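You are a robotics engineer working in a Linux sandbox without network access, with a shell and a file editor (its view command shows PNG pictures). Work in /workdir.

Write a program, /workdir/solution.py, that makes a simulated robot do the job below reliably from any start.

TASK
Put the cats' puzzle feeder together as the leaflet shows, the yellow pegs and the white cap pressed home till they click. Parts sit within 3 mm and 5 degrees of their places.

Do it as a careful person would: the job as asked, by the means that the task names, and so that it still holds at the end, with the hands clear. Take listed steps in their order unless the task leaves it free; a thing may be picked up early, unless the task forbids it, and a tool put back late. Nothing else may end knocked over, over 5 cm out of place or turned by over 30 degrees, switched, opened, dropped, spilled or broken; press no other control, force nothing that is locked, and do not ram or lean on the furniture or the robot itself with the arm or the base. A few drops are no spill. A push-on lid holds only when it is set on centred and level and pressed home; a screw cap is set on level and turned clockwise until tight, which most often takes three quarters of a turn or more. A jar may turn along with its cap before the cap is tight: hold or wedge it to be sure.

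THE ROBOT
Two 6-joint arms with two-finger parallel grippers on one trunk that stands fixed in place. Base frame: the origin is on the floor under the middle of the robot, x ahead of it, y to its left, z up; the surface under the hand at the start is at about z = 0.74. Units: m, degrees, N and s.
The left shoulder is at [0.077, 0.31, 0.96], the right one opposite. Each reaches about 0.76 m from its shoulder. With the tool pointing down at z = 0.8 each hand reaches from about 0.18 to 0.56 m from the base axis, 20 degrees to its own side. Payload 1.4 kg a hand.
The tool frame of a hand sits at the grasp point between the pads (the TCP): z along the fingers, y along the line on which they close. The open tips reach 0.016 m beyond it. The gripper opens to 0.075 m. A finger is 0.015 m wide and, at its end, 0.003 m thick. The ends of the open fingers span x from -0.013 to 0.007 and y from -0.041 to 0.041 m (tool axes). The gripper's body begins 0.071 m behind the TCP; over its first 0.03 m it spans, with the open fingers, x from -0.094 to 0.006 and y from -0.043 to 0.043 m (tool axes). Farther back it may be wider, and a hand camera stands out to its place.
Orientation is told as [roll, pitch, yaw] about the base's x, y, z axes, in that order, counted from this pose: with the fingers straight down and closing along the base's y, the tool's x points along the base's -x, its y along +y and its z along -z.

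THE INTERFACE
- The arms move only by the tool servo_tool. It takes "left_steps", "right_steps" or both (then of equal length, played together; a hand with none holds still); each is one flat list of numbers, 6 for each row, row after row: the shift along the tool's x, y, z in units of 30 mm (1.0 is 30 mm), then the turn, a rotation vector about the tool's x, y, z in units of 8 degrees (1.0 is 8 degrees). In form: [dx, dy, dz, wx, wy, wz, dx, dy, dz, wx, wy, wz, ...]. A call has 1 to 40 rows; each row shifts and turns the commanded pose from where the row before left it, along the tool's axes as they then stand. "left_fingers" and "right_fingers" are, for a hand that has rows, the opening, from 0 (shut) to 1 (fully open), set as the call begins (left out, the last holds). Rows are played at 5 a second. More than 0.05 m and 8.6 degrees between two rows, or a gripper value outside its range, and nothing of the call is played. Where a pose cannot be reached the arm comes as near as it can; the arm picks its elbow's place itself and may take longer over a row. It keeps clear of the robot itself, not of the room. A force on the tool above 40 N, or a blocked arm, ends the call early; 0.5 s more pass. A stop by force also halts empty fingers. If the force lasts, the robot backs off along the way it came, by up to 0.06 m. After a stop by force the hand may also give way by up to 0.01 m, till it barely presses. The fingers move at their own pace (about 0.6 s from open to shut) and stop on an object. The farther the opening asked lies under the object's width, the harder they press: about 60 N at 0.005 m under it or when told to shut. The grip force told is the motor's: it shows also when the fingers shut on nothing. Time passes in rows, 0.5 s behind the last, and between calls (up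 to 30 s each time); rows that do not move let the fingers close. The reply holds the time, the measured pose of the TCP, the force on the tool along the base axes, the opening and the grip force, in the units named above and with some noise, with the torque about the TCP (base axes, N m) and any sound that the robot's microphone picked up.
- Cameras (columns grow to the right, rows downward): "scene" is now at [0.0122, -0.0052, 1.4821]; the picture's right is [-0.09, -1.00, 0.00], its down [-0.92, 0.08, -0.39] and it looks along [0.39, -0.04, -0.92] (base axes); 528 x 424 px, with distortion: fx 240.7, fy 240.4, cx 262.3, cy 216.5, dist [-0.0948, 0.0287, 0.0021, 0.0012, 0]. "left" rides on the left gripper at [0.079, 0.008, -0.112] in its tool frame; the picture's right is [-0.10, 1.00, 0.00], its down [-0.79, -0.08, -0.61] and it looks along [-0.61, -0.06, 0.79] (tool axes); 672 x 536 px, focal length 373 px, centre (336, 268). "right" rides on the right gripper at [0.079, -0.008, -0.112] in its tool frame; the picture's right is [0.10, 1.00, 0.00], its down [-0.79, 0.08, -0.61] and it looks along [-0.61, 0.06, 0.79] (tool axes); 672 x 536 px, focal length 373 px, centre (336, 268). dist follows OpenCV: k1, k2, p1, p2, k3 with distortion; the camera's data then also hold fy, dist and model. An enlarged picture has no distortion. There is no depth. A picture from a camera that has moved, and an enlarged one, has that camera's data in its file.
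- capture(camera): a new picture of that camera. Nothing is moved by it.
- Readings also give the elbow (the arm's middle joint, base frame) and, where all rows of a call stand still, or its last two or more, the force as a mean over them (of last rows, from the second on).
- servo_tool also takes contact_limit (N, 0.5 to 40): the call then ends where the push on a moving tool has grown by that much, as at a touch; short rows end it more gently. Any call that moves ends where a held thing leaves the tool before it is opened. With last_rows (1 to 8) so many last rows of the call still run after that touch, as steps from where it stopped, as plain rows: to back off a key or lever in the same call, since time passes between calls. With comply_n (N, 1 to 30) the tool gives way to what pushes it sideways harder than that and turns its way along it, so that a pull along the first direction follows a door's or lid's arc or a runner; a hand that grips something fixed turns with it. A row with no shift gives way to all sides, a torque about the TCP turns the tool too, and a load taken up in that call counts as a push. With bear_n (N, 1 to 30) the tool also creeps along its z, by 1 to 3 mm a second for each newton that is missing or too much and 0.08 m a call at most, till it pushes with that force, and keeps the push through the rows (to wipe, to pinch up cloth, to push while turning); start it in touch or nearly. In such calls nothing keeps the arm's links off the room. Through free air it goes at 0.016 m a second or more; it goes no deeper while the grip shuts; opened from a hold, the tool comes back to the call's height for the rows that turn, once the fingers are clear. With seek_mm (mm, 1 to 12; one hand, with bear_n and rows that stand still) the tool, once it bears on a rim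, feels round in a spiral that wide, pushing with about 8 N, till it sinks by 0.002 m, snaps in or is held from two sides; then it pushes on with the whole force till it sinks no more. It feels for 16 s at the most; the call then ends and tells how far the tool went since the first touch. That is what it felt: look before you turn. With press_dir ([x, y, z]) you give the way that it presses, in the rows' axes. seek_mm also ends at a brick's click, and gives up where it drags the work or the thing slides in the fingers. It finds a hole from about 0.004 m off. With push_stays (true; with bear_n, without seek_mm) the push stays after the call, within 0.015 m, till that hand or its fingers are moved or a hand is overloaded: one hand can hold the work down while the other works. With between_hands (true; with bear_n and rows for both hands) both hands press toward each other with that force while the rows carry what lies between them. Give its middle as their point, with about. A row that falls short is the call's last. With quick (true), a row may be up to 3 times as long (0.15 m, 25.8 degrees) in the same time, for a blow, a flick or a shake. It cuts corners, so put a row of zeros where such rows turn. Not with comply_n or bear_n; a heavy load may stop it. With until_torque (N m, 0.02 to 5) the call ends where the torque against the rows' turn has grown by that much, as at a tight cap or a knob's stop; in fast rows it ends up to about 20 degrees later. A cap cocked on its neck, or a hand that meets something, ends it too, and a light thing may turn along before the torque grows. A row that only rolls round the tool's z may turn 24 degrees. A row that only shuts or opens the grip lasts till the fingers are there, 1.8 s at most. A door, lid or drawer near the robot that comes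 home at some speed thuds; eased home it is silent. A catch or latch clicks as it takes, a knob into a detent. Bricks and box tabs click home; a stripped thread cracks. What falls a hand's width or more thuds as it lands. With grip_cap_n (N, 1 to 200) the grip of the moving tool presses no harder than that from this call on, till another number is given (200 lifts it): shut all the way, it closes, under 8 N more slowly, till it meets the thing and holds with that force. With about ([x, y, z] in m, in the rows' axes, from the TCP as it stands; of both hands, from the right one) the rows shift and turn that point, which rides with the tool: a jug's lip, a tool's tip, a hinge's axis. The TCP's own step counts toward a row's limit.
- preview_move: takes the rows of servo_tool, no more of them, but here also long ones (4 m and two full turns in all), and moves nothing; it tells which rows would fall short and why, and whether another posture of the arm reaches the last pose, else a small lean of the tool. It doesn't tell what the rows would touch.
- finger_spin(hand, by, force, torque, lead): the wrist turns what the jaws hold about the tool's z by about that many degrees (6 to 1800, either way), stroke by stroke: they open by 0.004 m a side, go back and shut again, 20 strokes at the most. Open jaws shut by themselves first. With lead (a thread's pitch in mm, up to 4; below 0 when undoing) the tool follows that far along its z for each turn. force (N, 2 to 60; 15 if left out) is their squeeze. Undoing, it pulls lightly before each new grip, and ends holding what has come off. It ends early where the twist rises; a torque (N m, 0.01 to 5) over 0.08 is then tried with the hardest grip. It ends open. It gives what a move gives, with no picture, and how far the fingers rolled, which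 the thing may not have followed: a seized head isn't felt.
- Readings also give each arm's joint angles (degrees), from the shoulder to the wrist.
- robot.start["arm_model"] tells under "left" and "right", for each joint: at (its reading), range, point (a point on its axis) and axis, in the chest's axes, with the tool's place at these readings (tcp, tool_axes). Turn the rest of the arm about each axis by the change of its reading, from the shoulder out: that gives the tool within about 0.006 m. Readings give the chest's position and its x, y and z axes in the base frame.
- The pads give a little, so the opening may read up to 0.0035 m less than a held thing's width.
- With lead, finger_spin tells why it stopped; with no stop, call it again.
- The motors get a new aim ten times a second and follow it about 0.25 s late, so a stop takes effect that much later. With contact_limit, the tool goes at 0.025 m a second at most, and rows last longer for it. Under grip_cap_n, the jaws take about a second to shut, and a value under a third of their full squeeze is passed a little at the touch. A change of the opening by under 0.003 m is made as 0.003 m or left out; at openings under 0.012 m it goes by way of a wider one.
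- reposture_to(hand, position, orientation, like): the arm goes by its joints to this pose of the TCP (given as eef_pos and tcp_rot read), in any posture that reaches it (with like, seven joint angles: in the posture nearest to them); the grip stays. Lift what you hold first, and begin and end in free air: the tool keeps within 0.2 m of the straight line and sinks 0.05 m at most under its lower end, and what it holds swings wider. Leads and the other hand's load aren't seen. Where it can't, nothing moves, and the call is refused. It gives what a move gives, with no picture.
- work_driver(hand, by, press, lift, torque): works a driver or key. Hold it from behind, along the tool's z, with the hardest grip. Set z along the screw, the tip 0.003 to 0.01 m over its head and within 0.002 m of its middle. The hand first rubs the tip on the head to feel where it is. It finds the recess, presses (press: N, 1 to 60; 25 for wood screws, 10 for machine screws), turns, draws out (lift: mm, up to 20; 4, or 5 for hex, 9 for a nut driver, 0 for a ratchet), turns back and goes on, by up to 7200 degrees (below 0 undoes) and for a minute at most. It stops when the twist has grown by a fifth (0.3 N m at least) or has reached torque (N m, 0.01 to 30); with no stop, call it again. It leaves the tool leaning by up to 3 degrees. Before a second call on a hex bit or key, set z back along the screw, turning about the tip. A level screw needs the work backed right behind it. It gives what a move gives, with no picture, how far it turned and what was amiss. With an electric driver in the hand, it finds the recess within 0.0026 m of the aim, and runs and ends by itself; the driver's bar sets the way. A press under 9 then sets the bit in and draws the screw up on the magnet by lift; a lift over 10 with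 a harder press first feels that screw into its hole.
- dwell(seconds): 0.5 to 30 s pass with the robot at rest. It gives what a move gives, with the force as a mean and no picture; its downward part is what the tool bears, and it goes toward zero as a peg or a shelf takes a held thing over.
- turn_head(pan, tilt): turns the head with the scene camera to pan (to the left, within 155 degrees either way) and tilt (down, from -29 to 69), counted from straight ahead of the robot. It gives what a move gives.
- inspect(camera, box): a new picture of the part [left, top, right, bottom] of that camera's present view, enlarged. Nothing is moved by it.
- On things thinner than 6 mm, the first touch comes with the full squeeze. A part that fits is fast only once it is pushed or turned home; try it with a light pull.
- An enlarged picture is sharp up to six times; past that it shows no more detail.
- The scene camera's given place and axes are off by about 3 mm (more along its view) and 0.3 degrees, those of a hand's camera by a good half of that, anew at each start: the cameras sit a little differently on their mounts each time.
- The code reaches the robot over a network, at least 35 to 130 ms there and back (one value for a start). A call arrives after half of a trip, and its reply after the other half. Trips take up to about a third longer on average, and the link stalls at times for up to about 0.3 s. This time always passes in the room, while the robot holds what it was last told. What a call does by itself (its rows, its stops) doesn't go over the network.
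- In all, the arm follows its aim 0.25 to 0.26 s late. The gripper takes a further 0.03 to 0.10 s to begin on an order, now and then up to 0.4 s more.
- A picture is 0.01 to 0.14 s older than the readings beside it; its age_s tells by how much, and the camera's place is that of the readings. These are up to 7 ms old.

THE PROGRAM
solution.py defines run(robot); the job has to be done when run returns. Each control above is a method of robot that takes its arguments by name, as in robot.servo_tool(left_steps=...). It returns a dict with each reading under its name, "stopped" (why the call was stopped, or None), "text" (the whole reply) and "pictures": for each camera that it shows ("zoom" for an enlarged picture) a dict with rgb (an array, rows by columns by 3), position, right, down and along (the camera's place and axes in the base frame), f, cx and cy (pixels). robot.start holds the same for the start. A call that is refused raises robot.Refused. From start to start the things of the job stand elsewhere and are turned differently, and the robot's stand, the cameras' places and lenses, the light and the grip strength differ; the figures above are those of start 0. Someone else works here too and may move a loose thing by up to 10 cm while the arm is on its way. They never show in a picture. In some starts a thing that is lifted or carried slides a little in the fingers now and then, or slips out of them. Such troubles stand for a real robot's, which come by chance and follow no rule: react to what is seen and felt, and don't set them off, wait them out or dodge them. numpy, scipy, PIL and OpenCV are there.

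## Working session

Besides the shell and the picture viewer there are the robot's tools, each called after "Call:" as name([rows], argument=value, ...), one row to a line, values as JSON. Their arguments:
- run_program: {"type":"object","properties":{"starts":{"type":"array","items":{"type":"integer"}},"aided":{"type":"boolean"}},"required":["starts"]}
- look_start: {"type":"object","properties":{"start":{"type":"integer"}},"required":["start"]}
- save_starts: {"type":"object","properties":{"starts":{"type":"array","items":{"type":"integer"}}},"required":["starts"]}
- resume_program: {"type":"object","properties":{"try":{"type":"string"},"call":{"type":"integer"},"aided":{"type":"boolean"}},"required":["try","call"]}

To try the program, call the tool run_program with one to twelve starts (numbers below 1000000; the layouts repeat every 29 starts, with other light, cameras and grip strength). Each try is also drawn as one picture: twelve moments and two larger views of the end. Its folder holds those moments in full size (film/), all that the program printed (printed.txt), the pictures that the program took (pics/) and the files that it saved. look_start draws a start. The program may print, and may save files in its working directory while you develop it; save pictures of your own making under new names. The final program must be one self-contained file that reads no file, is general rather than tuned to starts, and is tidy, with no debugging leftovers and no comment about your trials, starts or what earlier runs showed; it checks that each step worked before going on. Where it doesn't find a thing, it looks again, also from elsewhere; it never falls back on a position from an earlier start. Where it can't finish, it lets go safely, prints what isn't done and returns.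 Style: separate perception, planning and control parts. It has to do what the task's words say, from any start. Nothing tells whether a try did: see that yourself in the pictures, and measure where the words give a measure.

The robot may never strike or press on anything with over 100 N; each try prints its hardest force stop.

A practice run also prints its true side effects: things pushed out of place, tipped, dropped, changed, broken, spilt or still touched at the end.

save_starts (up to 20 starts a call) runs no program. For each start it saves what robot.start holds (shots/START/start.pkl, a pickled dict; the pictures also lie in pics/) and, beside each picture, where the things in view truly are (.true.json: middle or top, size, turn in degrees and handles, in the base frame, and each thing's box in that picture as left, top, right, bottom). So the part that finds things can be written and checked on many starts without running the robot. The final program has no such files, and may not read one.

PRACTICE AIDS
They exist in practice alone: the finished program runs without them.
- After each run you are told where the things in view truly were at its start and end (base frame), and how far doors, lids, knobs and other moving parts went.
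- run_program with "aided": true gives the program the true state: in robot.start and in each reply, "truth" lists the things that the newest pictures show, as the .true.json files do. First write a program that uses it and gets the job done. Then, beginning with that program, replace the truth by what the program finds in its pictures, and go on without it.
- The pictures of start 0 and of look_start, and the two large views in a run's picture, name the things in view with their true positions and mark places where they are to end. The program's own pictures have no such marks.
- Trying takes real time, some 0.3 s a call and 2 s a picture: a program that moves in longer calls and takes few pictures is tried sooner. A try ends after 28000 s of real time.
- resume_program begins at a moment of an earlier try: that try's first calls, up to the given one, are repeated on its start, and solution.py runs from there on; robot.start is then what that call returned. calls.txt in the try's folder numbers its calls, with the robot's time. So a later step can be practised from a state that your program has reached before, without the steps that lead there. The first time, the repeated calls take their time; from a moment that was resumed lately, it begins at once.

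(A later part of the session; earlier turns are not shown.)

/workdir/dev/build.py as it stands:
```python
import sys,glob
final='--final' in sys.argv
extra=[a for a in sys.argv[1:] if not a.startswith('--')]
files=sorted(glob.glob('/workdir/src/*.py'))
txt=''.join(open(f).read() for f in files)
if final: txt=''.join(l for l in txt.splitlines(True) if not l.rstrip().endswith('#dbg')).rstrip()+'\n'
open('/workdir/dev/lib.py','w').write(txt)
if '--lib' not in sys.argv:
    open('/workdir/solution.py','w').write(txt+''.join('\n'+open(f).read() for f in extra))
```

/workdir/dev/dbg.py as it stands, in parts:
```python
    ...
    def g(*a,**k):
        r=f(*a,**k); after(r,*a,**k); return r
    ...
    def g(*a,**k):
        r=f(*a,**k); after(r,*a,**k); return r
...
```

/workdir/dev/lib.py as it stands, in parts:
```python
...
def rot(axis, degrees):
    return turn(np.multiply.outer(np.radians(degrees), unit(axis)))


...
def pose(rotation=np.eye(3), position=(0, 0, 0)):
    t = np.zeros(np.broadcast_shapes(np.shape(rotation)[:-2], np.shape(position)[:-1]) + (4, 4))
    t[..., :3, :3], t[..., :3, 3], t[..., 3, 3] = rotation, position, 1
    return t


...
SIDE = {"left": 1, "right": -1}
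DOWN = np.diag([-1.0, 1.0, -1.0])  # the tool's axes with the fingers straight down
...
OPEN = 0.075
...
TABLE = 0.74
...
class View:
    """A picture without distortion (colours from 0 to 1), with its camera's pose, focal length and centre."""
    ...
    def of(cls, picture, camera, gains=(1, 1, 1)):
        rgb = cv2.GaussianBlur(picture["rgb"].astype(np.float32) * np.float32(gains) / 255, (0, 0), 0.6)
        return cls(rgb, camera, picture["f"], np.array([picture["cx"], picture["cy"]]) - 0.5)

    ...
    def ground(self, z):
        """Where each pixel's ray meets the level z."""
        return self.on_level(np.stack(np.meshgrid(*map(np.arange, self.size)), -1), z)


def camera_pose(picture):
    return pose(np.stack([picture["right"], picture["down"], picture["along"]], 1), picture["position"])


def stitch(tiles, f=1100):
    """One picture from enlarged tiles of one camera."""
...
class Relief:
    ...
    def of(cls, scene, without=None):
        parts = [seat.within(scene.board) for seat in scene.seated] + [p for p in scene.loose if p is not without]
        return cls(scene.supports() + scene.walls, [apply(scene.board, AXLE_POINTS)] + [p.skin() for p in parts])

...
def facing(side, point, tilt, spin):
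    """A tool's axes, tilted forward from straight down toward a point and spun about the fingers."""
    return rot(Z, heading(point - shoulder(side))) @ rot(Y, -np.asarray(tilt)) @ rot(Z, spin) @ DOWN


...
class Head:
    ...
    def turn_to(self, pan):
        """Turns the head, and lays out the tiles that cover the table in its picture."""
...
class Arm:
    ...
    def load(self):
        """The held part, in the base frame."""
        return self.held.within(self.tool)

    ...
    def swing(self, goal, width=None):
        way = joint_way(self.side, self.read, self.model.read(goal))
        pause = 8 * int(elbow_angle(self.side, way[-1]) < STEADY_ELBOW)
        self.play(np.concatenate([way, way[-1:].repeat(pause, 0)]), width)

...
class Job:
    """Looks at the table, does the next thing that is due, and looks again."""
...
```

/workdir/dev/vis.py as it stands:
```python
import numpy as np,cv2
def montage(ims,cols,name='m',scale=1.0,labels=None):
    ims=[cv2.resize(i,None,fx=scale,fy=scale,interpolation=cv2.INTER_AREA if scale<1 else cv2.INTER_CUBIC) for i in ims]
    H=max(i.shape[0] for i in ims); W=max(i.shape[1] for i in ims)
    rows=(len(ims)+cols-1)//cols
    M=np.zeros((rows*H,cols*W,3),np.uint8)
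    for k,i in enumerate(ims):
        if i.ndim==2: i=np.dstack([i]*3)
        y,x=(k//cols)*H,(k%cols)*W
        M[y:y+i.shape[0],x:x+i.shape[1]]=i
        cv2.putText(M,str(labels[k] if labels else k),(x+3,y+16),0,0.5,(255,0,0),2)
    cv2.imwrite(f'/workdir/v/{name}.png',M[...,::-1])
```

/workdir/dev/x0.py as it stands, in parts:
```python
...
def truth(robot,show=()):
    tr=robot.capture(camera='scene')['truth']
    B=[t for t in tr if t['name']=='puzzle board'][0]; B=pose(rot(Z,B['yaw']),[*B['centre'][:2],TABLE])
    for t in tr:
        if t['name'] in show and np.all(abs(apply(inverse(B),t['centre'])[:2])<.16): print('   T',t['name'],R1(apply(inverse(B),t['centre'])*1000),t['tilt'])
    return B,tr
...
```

```bash
cd /workdir && sed -n 75,640p src/h_control.py
```

```text
        return self.held.within(self.tool)

    def play(self, poses, width=None, **options):
        """Moves the tool by the steps between read poses."""
        steps = inverse(poses[:-1]) @ poses[1:]
        rows = np.c_[steps[:, :3, 3] / 0.03, np.degrees(rotvec_of(steps[:, :3, :3])) / 8]
        if width is not None:
            options[self.side + "_fingers"] = float(np.clip(width / OPEN, 0, 1))
        for first in range(0, len(rows), 40):
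            options[self.side + "_steps"] = rows[first:first + 40].ravel().tolist()
            reply = self.listen(self.robot.servo_tool(**options))
            self.take_in(reply)
            if self.held and self.width < 0.0015:
                lost, self.held = self.held, None
                raise Setback(f"the {lost.kind.name} slipped out")
            if reply["stopped"]:
                raise Stopped(f"the {self.side} arm was stopped: {reply['stopped']}")

    def stay(self, rows, width=None, **options):
        self.play(np.array([self.read] * (rows + 1)), width, **options)

    def go(self, goal, step=0.02, width=None):
        """Moves in a straight line; slowly, and with a pause at the end, where the arm is nearly stretched."""
        read = self.model.read(goal)
        if elbow_angle(self.side, read) < LEAST_ELBOW:
            raise Setback(f"the {self.side} arm doesn't reach that far")
        if elbow_angle(self.side, read) > STEADY_ELBOW:
            return self.play(blend(self.read, read, step), width)
        return self.play(np.concatenate([blend(self.read, read, min(step, 0.006)), [read] * 5]), width)

    def shift(self, offset, step=0.01):
        self.go(shifted(self.tool, offset), step)

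    def rise(self, height, direction=Z):
        """Draws back by that much, and inward as far as the reach asks for. After a push, that takes more than one go."""
        inward = -unit(from_shoulder(self.side, self.tool[:3, 3]))
        goals = shifted(self.tool, height * direction + np.outer(np.arange(0, 0.05, 0.002), inward))
        goal = goals[np.argmax(elbow_angle(self.side, self.model.read(goals)) > LEAST_ELBOW + 4)]
        for _ in range(3):
            if (goal - self.tool)[:3, 3] @ direction > 0.01:
                self.go(goal, 0.012)

    def close_in(self, offset):
        """A step down that makes up for most of a small error aside; all of it would overshoot."""
        self.shift(offset * (0.7, 0.7, 1), 0.007)

    def reach(self, goal, way):
        """The last of the way to a grip. The joints' friction holds the tool back, so it aims a little farther."""
        self.shift((goal - self.tool)[:3, 3] + 0.002 * way, 0.005)
        if (goal - self.tool)[:3, 3] @ way > 0.0005:
            self.shift((goal - self.tool)[:3, 3] + 0.001 * way, 0.005)

    def swing(self, goal, width=None):
        way = joint_way(self.side, self.read, self.model.read(goal))
        pause = 8 * int(elbow_angle(self.side, way[-1]) < STEADY_ELBOW)
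        self.play(np.concatenate([way, way[-1:].repeat(pause, 0)]), width)

    def travel(self, goal, relief, width=None):
        """Goes up as far as needed, across, and down to the goal."""
        points = hand_points(max(self.width, width or 0))[::2]
        if self.held:
            points = np.vstack([points, self.held.skin()[::5]])
        first, last = clear_stations(self.model, np.array([self.tool, goal]), relief, points)
        if gap(self.tool, first)[0] > 0.004:
            self.go(first, 0.03)
        self.swing(last, width)
        if gap(last, goal)[0] > 0.004:
            self.go(goal, 0.03)

    @property
    def parking(self):
        """The pose beside the table in which the arm is out of the way and out of the head's view."""
        return self.model.true(forward(np.array([70 * SIDE[self.side], 0, 95, 75, 0, 0]), self.side))

    @property
    def standby(self):
        """The pose over the arm's end of the table in which the head can see the board."""
        point = np.array([0.3, 0.43 * SIDE[self.side], 0.93])
        return pose(facing(self.side, point, 5, 0), point)

    def grip(self, width):
        """Shuts the fingers on something of about that width; a thin wall that is curved holds them farther apart."""
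        self.clicked = False
        self.stay(3, 0.0)
        if not max(width - 0.0045, 0.0015) < self.width < max(width + 0.004, 0.012):
            raise Setback(f"the {self.side} fingers shut to {self.width:.4f} m instead of {width:.4f} m")

    def let_go(self):
        """Opens the fingers a little; in a gap less far, so that they don't jam in it."""
        self.held, wanted = None, min(self.width + RELEASE, OPEN)
        self.stay(2, wanted)
        if self.width < wanted - 0.0015:
            log('  HEMMED', wanted * 1000, self.width * 1000)  #dbg
            self.stay(2, self.width - 0.005)

    def press(self, force, rows):
        """Bears straight down. The push builds up over some seconds, and stays."""
        self.stay(rows, bear_n=force, press_dir=(-self.tool[2, :3]).tolist())

    def ease(self):
        """Ends a push: a stop at a touch brings the soft arm's aim back to where the tool is."""
        with suppress(Stopped):
            self.play(raised(self.read, -0.0036 * np.arange(7)), contact_limit=0.5)

    def press_till_click(self, rows, shoves):
        """Bears down, and then shoves ever harder, up to the robot's own limit of force at most."""
        with suppress(Stopped):
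            self.press(30, rows)
            for _ in range(shoves):
                if not self.clicked:
                    self.play(raised(self.read, -0.0075 * np.arange(3)))
        self.ease()

    def look(self, point=None, radius=0.0):
        """A picture, enlarged round a point if one is given, and the pixels in it that the hand hides."""
        if point is None:
            picture = self.listen(self.robot.capture(camera=self.side))["pictures"][self.side]
        else:
            point = apply(inverse(self.tool), point)
            half = np.clip(radius * self.lens.scale(point), 50, 260) * np.array([1.25, 1])
            middle = np.clip(self.lens.project(point), half, self.lens.size - half)
            box = np.int32([*(middle - half), *(middle + half)]).tolist()
            picture = self.listen(self.robot.inspect(camera=self.side, box=box))["pictures"]["zoom"]
        self.read = camera_pose(picture) @ inverse(self.given_mount)
        view = View.of(picture, self.tool @ self.mount, self.gains)
        return view, hand_mask(view, self.tool, self.width + 0.0015 * bool(self.held))

    def calibrate_camera(self):
        """Finds the camera's colour cast and its true place on the hand, by looking at the fingers over the table."""
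        for y in (0.27, 0.33, 0.21):
            self.swing(pose(rot(Z, 20 * SIDE[self.side]) @ rot(Y, -5) @ DOWN, (0.22, y * SIDE[self.side], 0.93)), OPEN)
            view, _ = self.look()
            gains = white_balance(view.rgb[:200, 150:520].reshape(-1, 3))
            self.gains = self.gains * gains
            offset = find_fingers(replace(view, rgb=view.rgb * np.float32(gains), camera=self.mount), self.width)
            if offset is not None:
                self.mount = shifted(self.mount, -offset)
                return

    def find_board(self, scene, board, slack):
        """Looks at the board near where it is expected, and learns from it how far off the arm is.

        slack scales how far the board itself may be from there. Returns the board's pose.
        """
        view, hidden = self.look()
        parts = [p for p in scene.loose if view.local(p.position)[2] > 0.05] + ([self.load] if self.held else [])
        hidden |= view.cover([piece for part in parts for piece in part.pieces()], 5)
        tool, origin = self.tool, board[:3, 3]
        spread = self.model.spread(self.read, origin) + spread_of((0.002 * slack, 0.002 * slack, 0.0004), (0.1, 0.1, 0.5 * slack))
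        seen, remaining, share = spot_board(view, board, scene.seated, hidden, spread)
        surprise = twist_between(board, seen)
        if share < 0.45:
            raise Setback(f"the {self.side} hand doesn't see the board where it was")
        if surprise @ np.linalg.solve(spread, surprise) < 40:
            self.model.learn(self.read, board, seen, spread, remaining)
        return self.tool @ inverse(tool) @ seen

    def find_part(self, part, spread, loose):
        """Looks for a part near where it is expected."""
        view, hidden = self.look(part.position, part.kind.radius + 0.03)
        seen = spot_part(view, part, hidden, spread, loose)
        if seen.score < 0.5:
            raise Setback(f"the {self.side} hand doesn't see the {part.kind.name} where it was")
        return seen

    def check_part(self, part, spread, cover=()):
        """Measures a part that has just been seen or placed; cover is what else hides it."""
        view, hidden = self.look(part.position, part.kind.radius + 0.012)
        return polish(view, part, hidden | view.cover(cover, 12), spread, (0.005, 0.003, 0.002, 0.001, 0.0006))

    def check_held(self, slack):
        """Measures how the held part sits in the fingers."""
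        view, hidden = self.look(self.load.position, self.held.kind.radius + 0.012)
        self.held = spot_held(view, self.tool, self.held, hidden, slack)


# ======================================================================================================================
# Control: the steps of the job
# ======================================================================================================================

LOOKING_HEIGHT = 0.045  # from how far above its grip a hand first looks at a thing


def grasp(arm, pick, scene):
    """Grips a loose part. If it lies otherwise than planned for, returns its pose and leaves it."""
    part = pick.part
    arm.travel(raised(pick.tool, LOOKING_HEIGHT), Relief.of(scene), pick.opening)
    seen = arm.find_part(part, spread_of((0.008, 0.008, 0.003), 6), loose=True)
    moved = np.linalg.norm(seen.position - part.position) > 0.018
    if moved or turn_apart(part.kind, seen.pose, part.pose) > 14:
        found = replace(seen, pose=pose(seen.pose[:3, :3], seen.position if moved else part.position))
        return raised(found.pose, part.skin()[:, 2].min() - found.skin()[:, 2].min())
    goal = motion_onto(part, seen) @ pick.tool
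    up, aside = way_in(goal), -pick.scoop * goal[:3, 1]
    arm.go(shifted(goal, 0.024 * up + aside))
    closer = arm.check_part(seen, spread_of((0.003, 0.003, 0.002), 2))
    if closer.score < 0.35:
        raise Setback(f"the {part.kind.name} has moved")
    goal = shifted(goal, closer.position - seen.position)
    arm.close_in(goal[:3, 3] + 0.010 * up + aside - arm.tool[:3, 3])
    arm.reach(goal, -up)
    if (arm.tool - goal)[:3, 3] @ up > 0.007:
        raise Setback(f"the fingers have landed on something beside the {part.kind.name}")
    grounded = Relief(scene.supports(), []).room(pick.tool, paired(TIP_POINTS, pick.opening)) < 0
    if grounded:  # the hand has to follow its lower finger down as that closes
        arm.press(5, 4)
    arm.grip(pick.grip.width)
    arm.held = gripped(closer, arm.tool, pick.grip)
    if grounded:
        arm.ease()
    return None


def put_down(arm, move, relief):
    arm.travel(raised(move.tool, 0.03), relief)
    arm.go(raised(move.tool, 0.002), 0.01)
    arm.press(2, 3)
    arm.ease()
    arm.let_go()
    arm.rise(0.05, way_in(arm.tool))


def take_over(taker, giver, grip):
    """Grips the part that the other hand offers."""
    offered = giver.load
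    taker.go(backed(offered.pose @ grip.tool, 0.05))
    seen = taker.find_part(offered, spread_of(0.007, 3), loose=False)
    goal = motion_onto(offered, seen) @ offered.pose @ grip.tool
    taker.go(backed(goal, 0.024))
    fingers = [apply(motion_onto(offered, seen) @ giver.tool, piece) for piece in hand_pieces(giver.width)]
    closer = taker.check_part(seen, spread_of(0.003, 2), fingers)
    goal = shifted(goal, closer.position - seen.position)
    taker.go(backed(goal, 0.008), 0.008)
    taker.reach(goal, goal[:3, 2])
    held = gripped(closer, taker.tool, grip)
    taker.grip(grip.width)
    taker.held = held


def hand_over(giver, taker, move, relief):
    """Passes the held part on. Each hand comes in from its own side, and the one that ends empty leaves."""
    taking = move.taking
    waiting = backed(move.tool @ taking.tool, 0.045)
    giver.travel(shifted(move.tool, 0.07 * SIDE[giver.side] * Y), relief)
    taker.travel(shifted(waiting, 0.06 * SIDE[taker.side] * Y), relief, taking.opening)
    giver.go(move.tool)
    giver.check_held(1)
    try:
        take_over(taker, giver, taking.grip)
    finally:
        empty = giver if taker.held else taker
        empty.let_go()
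        empty.go(backed(empty.tool, 0.05), 0.015)
        empty.shift(0.08 * SIDE[empty.side] * Y, 0.03)
        empty.travel(empty.parking, relief)
    taker.check_held(1.5)


class Insertion:
    """Brings a held part to its seat: it lands it, sees whether it is over its opening, and only then presses."""
    ATTEMPTS = 8

    def __init__(self, arm, planner, seat):
        self.arm, self.planner, self.scene, self.seat, self.kind = arm, planner, planner.scene, seat, seat.kind
        self.board, self.bias = self.scene.board, np.zeros(3)

    @property
    def goal(self):
        return self.seat.within(self.board)

    @property
    def depth(self):
        """How far the part's foot is in."""
        return self.goal.entry[2] - self.arm.load.foot[2]

    def measure_part(self, slack):
        if self.seat.sunk > 0:
            self.arm.held.sunk = min(self.depth, self.seat.sunk)
        self.arm.check_held(slack)

    def measure(self, slack):
        self.measure_part(slack)
        self.board = self.arm.find_board(self.scene, self.board, slack)
        if gap(self.board, self.scene.board)[0] > 0.02:
            raise Setback("the board has moved")

    def hover(self):
        """Brings the part high over its seat. Tells whether it still sits in the fingers as it did."""
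        arm, before = self.arm, self.arm.held
        move = self.planner.seating(arm.side, arm.held, arm.width)
        if not move:
            raise Setback(f"the {self.kind.name} can't be seated as it is held")
        arm.travel(raised(move.tool, self.kind.depth + 0.048), self.planner.relief)
        self.measure(1)
        return turn_apart(self.kind, before.pose, arm.held.pose) < 10

    def land(self):
        """Comes down in one steady descent, till the part touches or is in."""
        arm = self.arm
        arm.go(shifted(motion_onto(arm.load, self.goal) @ arm.tool, (self.kind.depth + 0.017) * Z + self.bias), 0.015)
        self.measure(0.5)
        for height in (0.007, -0.002):
            arm.close_in(self.goal.entry + self.bias + height * Z - arm.load.foot)
        arm.press(4, 3 if self.kind.clicks else 5)

    def press_home(self):
        """Tells whether the part went in. One that is to click is then never drawn out again: it would lift the board."""
        arm = self.arm
        if not self.kind.clicks:
            arm.press(8, 4 + int(self.kind.depth / 0.003))
            arm.ease()
            self.measure(0.5)
            return self.depth > min(self.kind.depth - 0.0035, 0.014)
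        arm.press_till_click(rows=8, shoves=0)
        if not arm.clicked:
            self.measure_part(0.5)
            log('  depth', self.depth * 1000)  #dbg
            if self.depth < 0.0062:
                return False
            arm.press_till_click(rows=20, shoves=3)
        return True

    def settle(self):
        """Presses the landed part home if it stands over its opening; else notes by how much it missed and lifts it."""
        arm = self.arm
        self.measure(0.5)
        foot, entry = arm.load.foot, self.goal.entry
        miss = landing_miss(foot, entry, arm.eye)
        log('landed', self.kind.name, 'foot-entry', foot - entry, 'miss', miss, 'tilt', angle_between(arm.load.pose[:3, 2], self.board[:3, 2]))  #dbg
        aside = np.linalg.norm([miss[:2], (foot - entry)[:2]], axis=1)
        if (arm.clicked or self.depth > 0.003 or aside.min() < self.kind.capture + 0.0005) and self.press_home():
            return True
        error = [miss[:2], (foot - entry)[:2]][int(self.depth > 0.003)]
        self.bias[:2] -= 0.6 * error * min(1, 0.003 / np.linalg.norm(error))
        arm.rise(0.04 + self.depth)
        return False

    def carry_out(self, landed=False):
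        if landed and self.settle():
            return self.finish()
        for _ in range(self.ATTEMPTS):
            if self.hover():
                self.land()
                if self.settle():
                    return self.finish()
        raise Setback(f"the {self.kind.name} doesn't go in")

    def finish(self):
        """Lets go, and checks that the part sits in its place."""
        arm = self.arm
        arm.let_go()
        if arm.clicked:
            self.scene.seated.append(self.seat)
        arm.rise(0.045)
        if arm.clicked:
            return
        with_part = replace(self.scene, seated=self.scene.seated + [self.seat])
        self.board = arm.find_board(with_part, self.board, 1)
        seen = arm.check_part(self.goal, spread_of(0.003, 3))
        off = seen.position - self.goal.position
        log('finish', self.kind.name, off, turn_apart(self.kind, seen.pose, self.goal.pose), seen.score)  #dbg
        if self.kind is CAP or (self.kind is PEG and off[2] > 0.001):
            raise Setback(f"the {self.kind.name} hasn't clicked")
        if seen.score < 0.4 or np.linalg.norm(off) > 0.005:
            raise Setback(f"the {self.kind.name} doesn't sit right")
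        self.scene.seated.append(self.seat)


def drag_board(arm, drag, scene):
    relief = Relief.of(scene)
    arm.travel(raised(drag.tool, 0.055), relief, drag.width + RELEASE)
    board = arm.find_board(scene, scene.board, 1)
    if gap(board, scene.board)[0] > 0.02:
        raise Setback("the board has moved")
    goal = board @ inverse(scene.board) @ drag.tool
    arm.go(raised(goal, 0.02))
    for height in (0.009, 0):
        arm.close_in((raised(goal, height) - arm.tool)[:3, 3])
    arm.grip(drag.width)
    arm.play(arm.model.read(drag.motions @ arm.tool))
    arm.let_go()
    arm.rise(0.05)
    scene.board = drag.motions[-1] @ scene.board


# ======================================================================================================================
# Control: the job
# ======================================================================================================================

class Job:
    """Looks at the table, does the next thing that is due, and looks again."""
    TRIES = 11  # for each seat
    DRAGS = 6
    PANS = (0, 15, -15)
    LOOKOUTS = [(0.3, 0.55), (0.55, 0.55), (0.68, 0.35), (0.45, 0.3), (0.28, 0.2), (0.4, 0.0), (0.62, 0.05)]

    def __init__(self, robot):
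        self.robot, self.head = robot, Head(robot)
        self.arms = {side: Arm(robot, side) for side in SIDE}
        self.models = {side: arm.model for side, arm in self.arms.items()}
        self.scene, self.drags, self.failed_picks = None, 0, []

    @property
    def seated(self):
        return self.scene.seated if self.scene else []

    def prepare(self):
        """Gets the arms out of the view, and calibrates the cameras and the arms on the board."""
        for arm in self.arms.values():
            arm.calibrate_camera()
            arm.swing(arm.parking)
        for pan in self.PANS:
            view = self.head.overview(pan)
            board = find_board(view, [], view.cover([]))
            if board is not None:
                self.head.correction = level_camera(view, board)
                break
        self.look_round()
        relief = Relief.of(self.scene)
        for arm in self.arms.values():
            for spin, tilt in ((0, 10), (-50, 5), (50, 5), (0, 35)):
                tool = vantage(arm.model, relief, apply(self.scene.board, BOARD_TOP * Z), 0.15, spin, tilt)
                if tool is not None:
                    arm.travel(tool, relief)
                    with suppress(Setback):
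                        arm.find_board(self.scene, self.scene.board, 0.2)
            arm.travel(arm.parking, relief)

    def look_round(self):
        """Surveys the table; if the board or the next part isn't found, also with the head turned aside."""
        scene = None
        for pan in self.PANS:
            scene = survey(self.head.overview(pan), self.seated) or scene
            if scene and (not scene.due() or scene.parts(scene.due()[0].kind)):
                break
        if not scene:
            raise Setback("the board isn't to be seen")
        self.scene = scene

    def search(self, kind):
        """Looks for a part that the head doesn't see with the hands' cameras, from place to place."""
        relief = Relief.of(self.scene)
        for side, arm in self.arms.items():
            for x, y in self.LOOKOUTS:
                tool = vantage(arm.model, relief, np.array([x, y * SIDE[side], TABLE]), 0.17)
                if tool is not None:
                    arm.travel(tool, relief, OPEN)
                    view, hidden = arm.look()
                    self.scene.loose += [p for p in find_loose(view, self.scene, [kind], hidden) if p.score > 0.72]
                    if self.scene.parts(kind):
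                        return
            self.park(side)
        raise Setback(f"no {kind.name} is to be seen")

    def advance(self, seat):
        """Draws the board near if that is due; else takes a part to the seat, or to where that is easier from."""
        if self.drags < self.DRAGS and remoteness(self.scene.board, self.seated) > 0.025:
            drag = plan_drag(self.scene, self.models)
            if drag:
                self.drags += 1
                return drag_board(self.arms[drag.side], drag, self.scene)
        if not self.scene.parts(seat.kind):
            self.search(seat.kind)
        standing = self.scene.standing_in(seat)
        planner, arm = self.fetch(seat, standing)
        self.scene.loose.remove(planner.part)
        if planner.part is standing:
            return Insertion(arm, planner, seat).carry_out(landed=True)
        arm.rise(0.045)
        arm.check_held(1.5)
        move = planner.onward(arm.side, arm.held, arm.width)
        if isinstance(move, Handover) and move:
            giver, arm = arm, self.arms[move.taking.side]
            hand_over(giver, arm, move, planner.relief)
            move = planner.seating(arm.side, arm.held, arm.width)
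        if not move:
            raise Setback(f"there is no way on with the {seat.kind.name}")
        if isinstance(move, PutDown):
            return put_down(arm, move, planner.relief)
        return Insertion(arm, planner, seat).carry_out()

    def fetch(self, seat, standing):
        """Grips the part that stands in the seat, or else the one with the best way there. Returns planner and arm."""
        for _ in range(3):
            if standing:
                planner = Planner(self.scene, standing, seat, self.models)
                pick = planner.pick_to_press()
            else:
                planners = [Planner(self.scene, part, seat, self.models) for part in self.scene.parts(seat.kind)]
                planner, pick = choose_pick(planners, self.failed_picks)
            if not pick:
                raise Setback(f"no {seat.kind.name} can be reached")
            self.park(other_side(pick.side))
            self.failed_picks.append(pick.tool)
            otherwise = grasp(self.arms[pick.side], pick, self.scene)
            self.failed_picks.pop()
            if otherwise is None:
                return planner, self.arms[pick.side]
            planner.part.pose = otherwise
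        raise Setback(f"it isn't clear how the {seat.kind.name} lies")

    def park(self, side):
        arm = self.arms[side]
        if gap(arm.tool, arm.parking)[0] > 0.05:
            arm.travel(arm.parking, Relief.of(self.scene))

    def set_aside(self, arm, seat):
        """Sets the held part down on the table, after a look at where the board is now."""
        arm.rise(0.05)
        arm.travel(arm.standby, Relief.of(self.scene))
        view = self.head.overview(0)
        board = find_board(view, self.seated, view.cover([]))
        if board is not None:
            self.scene.board = board
        arm.check_held(1.5)
        planner = Planner(self.scene, arm.load, seat, self.models)
        move = planner.put_down(arm.side, arm.held, arm.width) or planner.put_down(arm.side, arm.held, arm.width, True)
        if move:
            put_down(arm, move, planner.relief)

    def recover(self, seat):
        """After a setback, gets the hands clear; an empty one first, and the other sets down what it holds."""
        for arm in sorted(self.arms.values(), key=lambda a: a.held is not None):
            for _ in range(3):
                with suppress(Setback, self.robot.Refused):
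                    if arm.held:
                        self.set_aside(arm, seat)
                    if not arm.held and gap(arm.tool, arm.parking)[0] > 0.05:
                        arm.let_go()
                        arm.rise(0.04, way_in(arm.tool))
                        self.park(arm.side)
            if arm.held:
                raise Setback(f"the {arm.held.kind.name} can't be set down")

    def carry_out(self):
        self.prepare()
        tries = Counter()
        while (seat := next_seat(self.scene)) and tries[seat] < self.TRIES:
            tries[seat] += 1
            try:
                self.advance(seat)
                for side in SIDE:
                    self.park(side)
            except (Setback, self.robot.Refused) as trouble:
                print("Setback:", trouble)
                self.recover(seat)
            self.look_round()


def run(robot):
    job = Job(robot)
    try:
        job.carry_out()
    except (Setback, robot.Refused) as trouble:
        print("Stopped:", trouble)
    missing = Counter(seat.kind.name for seat in SEATS if seat not in job.seated)
    print("Not seated: " + ", ".join(f"{count} x {name}" for name, count in missing.items()) if missing else
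          "The feeder is put together.")
```

Call:
save_starts(starts=[1015,1016,1017,1018,1019,1020,1021,1022,1023,1024,1025,1026,1027,1028,1029,1030,1031,1032,1033,1034])

```text
shots/1015: start.pkl, pics/000_scene.true.json, pics/000_right.true.json, pics/000_left.true.json
shots/1016: start.pkl, pics/000_scene.true.json, pics/000_right.true.json, pics/000_left.true.json
shots/1017: start.pkl, pics/000_scene.true.json, pics/000_right.true.json, pics/000_left.true.json
shots/1018: start.pkl, pics/000_scene.true.json, pics/000_right.true.json, pics/000_left.true.json
shots/1019: start.pkl, pics/000_scene.true.json, pics/000_right.true.json, pics/000_left.true.json
shots/1020: start.pkl, pics/000_scene.true.json, pics/000_right.true.json, pics/000_left.true.json
shots/1021: start.pkl, pics/000_scene.true.json, pics/000_right.true.json, pics/000_left.true.json
shots/1022: start.pkl, pics/000_scene.true.json, pics/000_right.true.json, pics/000_left.true.json
shots/1023: start.pkl, pics/000_scene.true.json, pics/000_right.true.json, pics/000_left.true.json
shots/1024: start.pkl, pics/000_scene.true.json, pics/000_right.true.json, pics/000_left.true.json
shots/1025: start.pkl, pics/000_scene.true.json, pics/000_right.true.json, pics/000_left.true.json
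shots/1026: start.pkl, pics/000_scene.true.json, pics/000_right.true.json, pics/000_left.true.json
shots/1027: start.pkl, pics/000_scene.true.json, pics/000_right.true.json, pics/000_left.true.json
shots/1028: start.pkl, pics/000_scene.true.json, pics/000_right.true.json, pics/000_left.true.json
shots/1029: start.pkl, pics/000_scene.true.json, pics/000_right.true.json, pics/000_left.true.json
shots/1030: start.pkl, pics/000_scene.true.json, pics/000_right.true.json, pics/000_left.true.json
shots/1031: start.pkl, pics/000_scene.true.json, pics/000_right.true.json, pics/000_left.true.json
shots/1032: start.pkl, pics/000_scene.true.json, pics/000_right.true.json, pics/000_left.true.json
shots/1033: start.pkl, pics/000_scene.true.json, pics/000_right.true.json, pics/000_left.true.json
shots/1034: start.pkl, pics/000_scene.true.json, pics/000_right.true.json, pics/000_left.true.json
```

Call:
save_starts(starts=[1035,1036,1037,1038,1039,1040,1041,1044,1045,1046,1047,1048,1049,1050,1051,1052,1053,1054,1055,1056])

```text
shots/1035: start.pkl, pics/000_scene.true.json, pics/000_right.true.json, pics/000_left.true.json
shots/1036: start.pkl, pics/000_scene.true.json, pics/000_right.true.json, pics/000_left.true.json
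shots/1037: start.pkl, pics/000_scene.true.json, pics/000_right.true.json, pics/000_left.true.json
shots/1038: start.pkl, pics/000_scene.true.json, pics/000_right.true.json, pics/000_left.true.json
shots/1039: start.pkl, pics/000_scene.true.json, pics/000_right.true.json, pics/000_left.true.json
shots/1040: start.pkl, pics/000_scene.true.json, pics/000_right.true.json, pics/000_left.true.json
shots/1041: start.pkl, pics/000_scene.true.json, pics/000_right.true.json, pics/000_left.true.json
shots/1044: start.pkl, pics/000_scene.true.json, pics/000_right.true.json, pics/000_left.true.json
shots/1045: start.pkl, pics/000_scene.true.json, pics/000_right.true.json, pics/000_left.true.json
shots/1046: start.pkl, pics/000_scene.true.json, pics/000_right.true.json, pics/000_left.true.json
shots/1047: start.pkl, pics/000_scene.true.json, pics/000_right.true.json, pics/000_left.true.json
shots/1048: start.pkl, pics/000_scene.true.json, pics/000_right.true.json, pics/000_left.true.json
shots/1049: start.pkl, pics/000_scene.true.json, pics/000_right.true.json, pics/000_left.true.json
shots/1050: start.pkl, pics/000_scene.true.json, pics/000_right.true.json, pics/000_left.true.json
shots/1051: start.pkl, pics/000_scene.true.json, pics/000_right.true.json, pics/000_left.true.json
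shots/1052: start.pkl, pics/000_scene.true.json, pics/000_right.true.json, pics/000_left.true.json
shots/1053: start.pkl, pics/000_scene.true.json, pics/000_right.true.json, pics/000_left.true.json
shots/1054: start.pkl, pics/000_scene.true.json, pics/000_right.true.json, pics/000_left.true.json
shots/1055: start.pkl, pics/000_scene.true.json, pics/000_right.true.json, pics/000_left.true.json
shots/1056: start.pkl, pics/000_scene.true.json, pics/000_right.true.json, pics/000_left.true.json
```

```bash
cd /workdir/dev && cat > q6.py <<'E'
import pickle,glob,numpy as np,sys
from vis import *
ims=[];lab=[]
for s in sorted(int(p.split('/')[-1]) for p in glob.glob('/workdir/shots/*')):
    if s<1000: continue
    im=pickle.load(open(f'/workdir/shots/{s}/start.pkl','rb'))['pictures']['scene']['rgb']
    ims.append(im[40:300].copy()); lab.append(str(s))
montage(ims,6,scale=.62,labels=lab)
E
python3 q6.py
```

```text
(no output)
```

View /workdir/v/m.png

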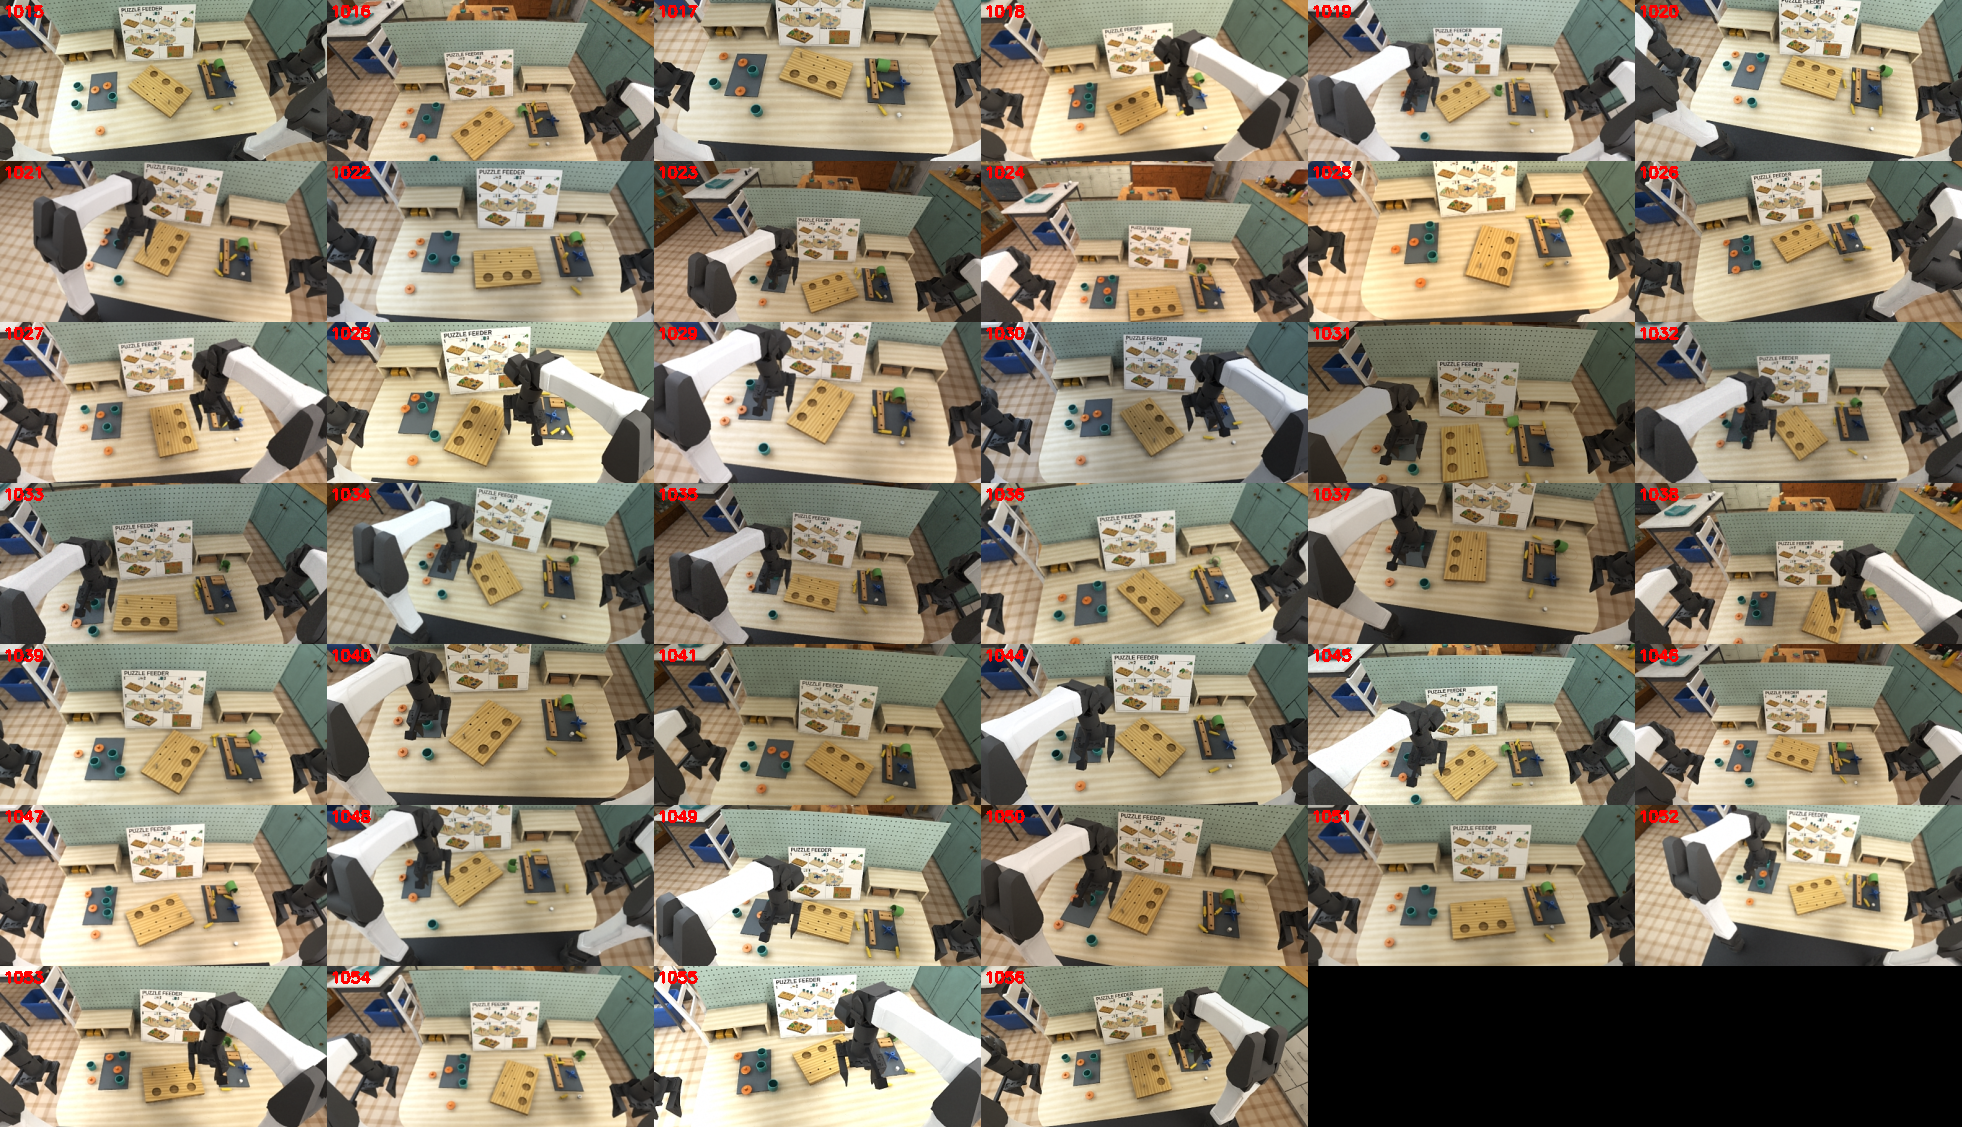

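```bash
cd /workdir/dev && cat > q7.py <<'E'
from lk import *
np.set_printoptions(precision=2,suppress=True,linewidth=200)
for s in sorted(int(p.split('/')[-1]) for p in glob.glob('/workdir/shots/*')):
    st=pickle.load(open(f'/workdir/shots/{s}/start.pkl','rb')); o=[]
    for c in ('scene','left','right'):
        p=st['pictures'][c]; v=View.of(p,camera_pose(p)); g=v.ground(TABLE)
        m=(g[...,0]>.22)&(g[...,0]<.62)&(np.abs(g[...,1])<.5)
        px=p['rgb'][m]; px=px[px.sum(1)>np.percentile(px.sum(1),45)] if len(px)>50 else np.zeros((1,3))
        o.append(f"{c} {np.median(px,0).astype(int)} clip {(px>=250).mean(0)}")
    if s>=1000: print(s,*o)
E
python3 q7.py; cat dbg.py
```

```text
1015 scene [227 220 188] clip [0.15 0.19 0.04] left [252 243 206] clip [0.62 0.37 0.02] right [217 201 160] clip [0. 0. 0.]
1016 scene [215 191 155] clip [0. 0. 0.] left [243 222 180] clip [0.29 0.01 0.  ] right [208 179 139] clip [0. 0. 0.]
1017 scene [209 194 163] clip [0. 0. 0.] left [231 215 179] clip [0.05 0.   0.  ] right [200 181 154] clip [0. 0. 0.]
1018 scene [253 228 181] clip [0.6  0.06 0.  ] left [236 220 185] clip [0.11 0.   0.  ] right [249 230 181] clip [0.49 0.07 0.  ]
1019 scene [222 205 175] clip [0. 0. 0.] left [232 213 182] clip [0. 0. 0.] right [204 182 153] clip [0. 0. 0.]
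1020 scene [235 224 192] clip [0.07 0.02 0.  ] left [254 242 207] clip [0.75 0.26 0.  ] right [203 190 159] clip [0. 0. 0.]
1021 scene [213 191 159] clip [0. 0. 0.] left [220 199 167] clip [0.02 0.   0.  ] right [216 187 152] clip [0. 0. 0.]
1022 scene [205 192 168] clip [0. 0. 0.] left [204 200 175] clip [0. 0. 0.] right [207 186 157] clip [0. 0. 0.]
1023 scene [190 164 130] clip [0. 0. 0.] left [206 189 146] clip [0. 0. 0.] right [200 174 139] clip [0. 0. 0.]
1024 scene [229 196 157] clip [0.18 0.01 0.  ] left [242 228 198] clip [0.31 0.1  0.  ] right [194 171 138] clip [0. 0. 0.]
1025 scene [251 214 160] clip [0.53 0.02 0.  ] left [208 191 152] clip [0. 0. 0.] right [180 157 120] clip [0. 0. 0.]
1026 scene [215 195 160] clip [0. 0. 0.] left [236 206 161] clip [0.04 0.   0.  ] right [198 174 136] clip [0. 0. 0.]
1027 scene [237 216 180] clip [0.05 0.   0.  ] left [255 255 254] clip [1.  1.  0.7] right [249 225 185] clip [0.49 0.   0.  ]
1028 scene [243 229 188] clip [0.22 0.01 0.  ] left [234 212 172] clip [0.02 0.   0.  ] right [238 219 177] clip [0.31 0.11 0.  ]
1029 scene [228 208 179] clip [0.04 0.   0.  ] left [205 185 154] clip [0. 0. 0.] right [198 167 134] clip [0. 0. 0.]
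1030 scene [182 174 159] clip [0. 0. 0.] left [224 215 194] clip [0.09 0.06 0.  ] right [196 182 163] clip [0. 0. 0.]
1031 scene [158 141 107] clip [0. 0. 0.] left [205 193 152] clip [0. 0. 0.] right [228 201 153] clip [0.02 0.   0.  ]
1032 scene [187 172 143] clip [0. 0. 0.] left [203 185 154] clip [0. 0. 0.] right [217 187 147] clip [0. 0. 0.]
1033 scene [188 172 147] clip [0. 0. 0.] left [223 205 177] clip [0.15 0.05 0.  ] right [175 163 138] clip [0. 0. 0.]
1034 scene [196 186 155] clip [0. 0. 0.] left [212 193 160] clip [0. 0. 0.] right [205 184 151] clip [0. 0. 0.]
1035 scene [177 156 127] clip [0. 0. 0.] left [207 184 149] clip [0. 0. 0.] right [175 155 125] clip [0. 0. 0.]
1036 scene [206 190 157] clip [0. 0. 0.] left [210 194 157] clip [0. 0. 0.] right [225 206 162] clip [0.03 0.   0.  ]
1037 scene [167 145 111] clip [0. 0. 0.] left [202 185 147] clip [0. 0. 0.] right [179 157 121] clip [0. 0. 0.]
1038 scene [203 179 142] clip [0. 0. 0.] left [203 193 163] clip [0. 0. 0.] right [208 187 159] clip [0. 0. 0.]
1039 scene [228 213 180] clip [0.22 0.16 0.  ] left [192 192 173] clip [0. 0. 0.] right [205 184 147] clip [0. 0. 0.]
1040 scene [198 177 143] clip [0. 0. 0.] left [248 225 185] clip [0.47 0.22 0.  ] right [168 154 121] clip [0. 0. 0.]
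1041 scene [178 157 119] clip [0. 0. 0.] left [239 215 165] clip [0.3  0.03 0.  ] right [176 149 107] clip [0. 0. 0.]
1044 scene [200 184 153] clip [0. 0. 0.] left [213 193 156] clip [0. 0. 0.] right [210 190 151] clip [0. 0. 0.]
1045 scene [221 205 171] clip [0.04 0.03 0.  ] left [227 208 171] clip [0. 0. 0.] right [200 182 148] clip [0. 0. 0.]
1046 scene [214 194 159] clip [0. 0. 0.] left [227 209 174] clip [0.01 0.   0.  ] right [206 187 148] clip [0. 0. 0.]
1047 scene [253 228 192] clip [0.59 0.23 0.03] left [249 240 209] clip [0.48 0.3  0.01] right [189 177 152] clip [0. 0. 0.]
1048 scene [207 193 161] clip [0. 0. 0.] left [216 199 167] clip [0. 0. 0.] right [182 166 134] clip [0. 0. 0.]
1049 scene [238 223 188] clip [0.16 0.07 0.  ] left [211 196 169] clip [0. 0. 0.] right [208 194 162] clip [0. 0. 0.]
1050 scene [187 160 122] clip [0. 0. 0.] left [144 132 104] clip [0. 0. 0.] right [176 154 116] clip [0. 0. 0.]
1051 scene [197 179 144] clip [0. 0. 0.] left [219 208 176] clip [0. 0. 0.] right [208 185 148] clip [0. 0. 0.]
1052 scene [241 223 184] clip [0.17 0.01 0.  ] left [189 177 148] clip [0. 0. 0.] right [252 233 195] clip [0.58 0.12 0.  ]
1053 scene [245 222 181] clip [0.39 0.15 0.  ] left [209 196 167] clip [0. 0. 0.] right [177 159 130] clip [0. 0. 0.]
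1054 scene [231 213 179] clip [0.22 0.08 0.  ] left [227 224 198] clip [0.   0.01 0.  ] right [188 165 131] clip [0. 0. 0.]
1055 scene [255 254 227] clip [0.96 0.76 0.18] left [232 225 202] clip [0. 0. 0.] right [253 237 201] clip [0.74 0.07 0.  ]
1056 scene [218 200 160] clip [0.14 0.02 0.  ] left [213 197 165] clip [0. 0. 0.] right [202 184 147] clip [0. 0. 0.]

# ---- development only: logging wrappers
_F=open('log.txt','w'); _N=[0]; _T0=time.time(); _CALL=[0]; _SIM=[0]
def _fmt(x):
    if isinstance(x,np.ndarray): return '['+' '.join(f'{v*1000:.1f}' for v in x.ravel())+']'
    if isinstance(x,(float,np.floating)): return f'{x:.2f}'
    return str(x)
def log(*a): _F.write(f'{_CALL[0]} '+' '.join(_fmt(x) for x in a)+'\n'); _F.flush()
def _tw(a,b):
    t=twist_between(a,b); return '['+' '.join(f'{v*1000:.1f}' for v in t[:3])+' | '+' '.join(f'{v*57.3:.1f}' for v in t[3:])+']'
def _save(tag,view,**kw):
    _N[0]+=1; name=f'L{_CALL[0]:04d}_{tag}'
    jpg=cv2.imencode('.jpg',np.uint8(np.clip(view.rgb*170,0,255)),[1,95,cv2.IMWRITE_JPEG_SAMPLING_FACTOR,cv2.IMWRITE_JPEG_SAMPLING_FACTOR_444])[1]
    def pk(v):
        if isinstance(v,Part): return ('part',v.kind.name,v.pose,v.score,v.sunk)
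        if isinstance(v,np.ndarray) and v.dtype==bool: return ('mask',cv2.imencode('.png',np.uint8(v))[1])
        return v
    pickle.dump(dict(jpg=jpg,camera=view.camera,f=view.f,centre=view.centre,**{k:pk(v) for k,v in kw.items()}),open(name+'.pkl','wb'))
def _wrap(name,after):
    f=globals()[name]
    def g(*a,**k):
        r=f(*a,**k); after(r,*a,**k); return r
    globals()[name]=g
def _a(r,view,board,seated,hidden,spread):
    _save('board',view,board=board,seated=[SEATS.index(s) for s in seated],hidden=hidden,spread=spread,seen=r[0]); log('  board',_tw(board,r[0]),'share',r[2])
_wrap('spot_board',_a)
def _a(r,view,part,hidden,spread,loose): _save('part',view,part=part,hidden=hidden,spread=spread,seen=r); log('  part',part.kind.name,r.position-part.position,'turn',turn_apart(part.kind,part.pose,r.pose),'score',r.score)
_wrap('spot_part',_a)
def _a(r,view,tool,held,hidden,slack): _save('held',view,tool=tool,held=held,hidden=hidden,slack=slack,seen=r.within(tool)); log('  held',held.kind.name,_tw(held.pose,r.pose),'score',r.score)
_wrap('spot_held',_a)
def _a(r,view,width): _save('fingers',view,width=width); log('  fingers',r)
_wrap('find_fingers',_a)
def _a(r,view,seated):
    _save('survey',view,seated=[SEATS.index(s) for s in seated],scene=r and (r.board,[(p.kind.name,p.pose) for p in r.loose],r.trays,r.walls,r.table))
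    log('SURVEY',f'real {time.time()-_T0:.0f} cpu {time.process_time():.0f} sim {_SIM[0]:.0f}',*(['none'] if r is None else [r.board[:2,3],heading(r.board[:3,0]),'seated',len(r.seated),'loose',len(r.loose),'trays',len(r.trays)]))
_wrap('survey',_a)
def _desc(side,T):
    q,m=solve_arm(T,side); return f"{side} r{reach_to(side,T[:3,3]):.2f} tilt{angle_between(T[:3,2],-Z):.0f} spin{q[5]:.0f} lean{q[4]:.0f} m{m:.0f} el{q[2]:.0f}"
def _a(r,*a):
    p=r[1]
    if p: log('PICK',p.part.kind.name,p.part.position,'t',p.part.tilt,'merit',p.merit,_desc(p.side,p.tool),p.grip.family,f'w{p.grip.width*1000:.0f}+{(p.opening-p.grip.width)*1000:.0f} scoop{p.scoop*1000:.0f}')
_wrap('choose_pick',_a)
def _a(r,*a):
    if r: log('DRAG',_desc(r.side,r.tool),r.width*1000,(r.motions[-1]@a[0].board)[:2,3],heading((r.motions[-1]@a[0].board)[:3,0]))
_wrap('plan_drag',_a)
def _method(cls,name,after):
    f=getattr(cls,name)
    def g(*a,**k):
        r=f(*a,**k); after(r,*a,**k); return r
    setattr(cls,name,g)
def _a(r,*a):
    if r: log('ONWARD',type(r).__name__,r.merit,_desc(r.side,r.tool),*([_desc(r.taking.side,r.tool@r.taking.tool)] if isinstance(r,Handover) else [r.tool[:3,3]]))
_method(Planner,'onward',_a)
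def _check(s,part,spread,cover=()):
    global polish
    old=polish
    def g(view,part,hidden,spread,reaches):
        r=old(view,part,hidden,spread,reaches); _save('check',view,part=part,hidden=hidden,spread=spread,seen=r); log('  check',part.kind.name,r.position-part.position,'turn',turn_apart(part.kind,part.pose,r.pose),'score',r.score); return r
    polish=g
    try: return _oldcheck(s,part,spread,cover)
    finally: polish=old
_oldcheck=Arm.check_part; Arm.check_part=_check
_method(Arm,'go',lambda r,s,goal,*a,**k: log('    go',s.side[0],_tw(goal,s.tool),'w',s.width*1000) if len(a) and a[0]<.0081 or gap(goal,s.tool)[0]>.012 else None)
_method(Arm,'let_go',lambda r,s: log('  let go z',s.tool[2,3]*1000-740))
_method(Arm,'grip',lambda r,s,w: log('  grip',s.width*1000))
_method(Arm,'press',lambda r,s,f,n: log('  press',f,n,s.clicked,'z',s.tool[2,3]*1000-740))
_method(Arm,'ease',lambda r,s: log('  eased z',s.tool[2,3]*1000-740))
_method(Arm,'reach',lambda r,s,g,w: log('  reached',s.side[0],_tw(g,s.tool),'along',(s.tool-g)[:3,3]@w*1000))
_method(Planner,'pick_to_press',lambda r,s: log('PICK in place',r.merit,r.side))
class _Robot:
    def __init__(s,r): s.r=r; s.start=r.start; s.Refused=r.Refused
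    def __getattr__(s,n):
        def g(**k):
            r=getattr(s.r,n)(**k); _CALL[0]+=1; _SIM[0]=r.get('time',_SIM[0])
            if n=='servo_tool':
                extra=[l[:160] for l in r['text'].split('\n') if l and not l.startswith(('left_','right_','chest','head','time')) and 'joints allow' not in l and 'as much as was asked' not in l and 'stops so far' not in l]
                if extra or (r['stopped'] and 'contact_limit' not in k): log('    !',extra,r['stopped'])
            return r
        return g
_method(Setback,'__init__',lambda r,s,*a: 'as much as was asked' in str(a) or log('SETBACK',*a))
_run=run
def run(robot):
    try: _run(_Robot(robot))
    except Exception: traceback.print_exc(file=sys.stdout); log(traceback.format_exc())
    log('END',f'real {time.time()-_T0:.0f} cpu {time.process_time():.0f} sim {_SIM[0]:.0f}')
```

```bash
cd /workdir && cat > dev/expo.py <<'E'

import pickle
def run(robot):
    out={}
    def keep(name,p): out[name]=dict(p,rgb=cv2.imencode('.png',p['rgb'])[1])
    job=Job(robot); truth={}
    def tr(r):
        for t in r.get('truth',[]): truth[t['name']]=t
    tr(robot.start)
    for side,arm in job.arms.items():
        arm.swing(pose(rot(Z, 20 * SIDE[side]) @ rot(Y, -5) @ DOWN, (0.22, .27 * SIDE[side], 0.93)), OPEN)
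        keep(side+'0',robot.capture(camera=side)['pictures'][side]); arm.swing(arm.parking)
    job.head.turn_to(0); r=robot.capture(camera='scene'); keep('scene',r['pictures']['scene']); tr(r)
    tiles=[robot.inspect(camera="scene", box=box)["pictures"]["zoom"] for box in job.head.tiles]
    keep('over',stitch(tiles))
    for side,arm in job.arms.items():
        for i,(x,y,z) in enumerate([(.32,.36,.9),(.48,.36,.88),(.42,.03,.88)]):
            p=np.array([x,y*SIDE[side],z]); arm.swing(pose(facing(side,p,10,0),p),OPEN)
            keep(f'{side}{i+1}',robot.capture(camera=side)['pictures'][side])
        arm.swing(arm.parking)
    out['truth']=truth
    pickle.dump(out,open('expo.pkl','wb'))
E
python3 dev/build.py dev/dbg.py dev/expo.py && cat dev/vis.py
```

```text
import numpy as np,cv2
def montage(ims,cols,name='m',scale=1.0,labels=None):
    ims=[cv2.resize(i,None,fx=scale,fy=scale,interpolation=cv2.INTER_AREA if scale<1 else cv2.INTER_CUBIC) for i in ims]
    H=max(i.shape[0] for i in ims); W=max(i.shape[1] for i in ims)
    rows=(len(ims)+cols-1)//cols
    M=np.zeros((rows*H,cols*W,3),np.uint8)
    for k,i in enumerate(ims):
        if i.ndim==2: i=np.dstack([i]*3)
        y,x=(k//cols)*H,(k%cols)*W
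        M[y:y+i.shape[0],x:x+i.shape[1]]=i
        cv2.putText(M,str(labels[k] if labels else k),(x+3,y+16),0,0.5,(255,0,0),2)
    cv2.imwrite(f'/workdir/v/{name}.png',M[...,::-1])
```

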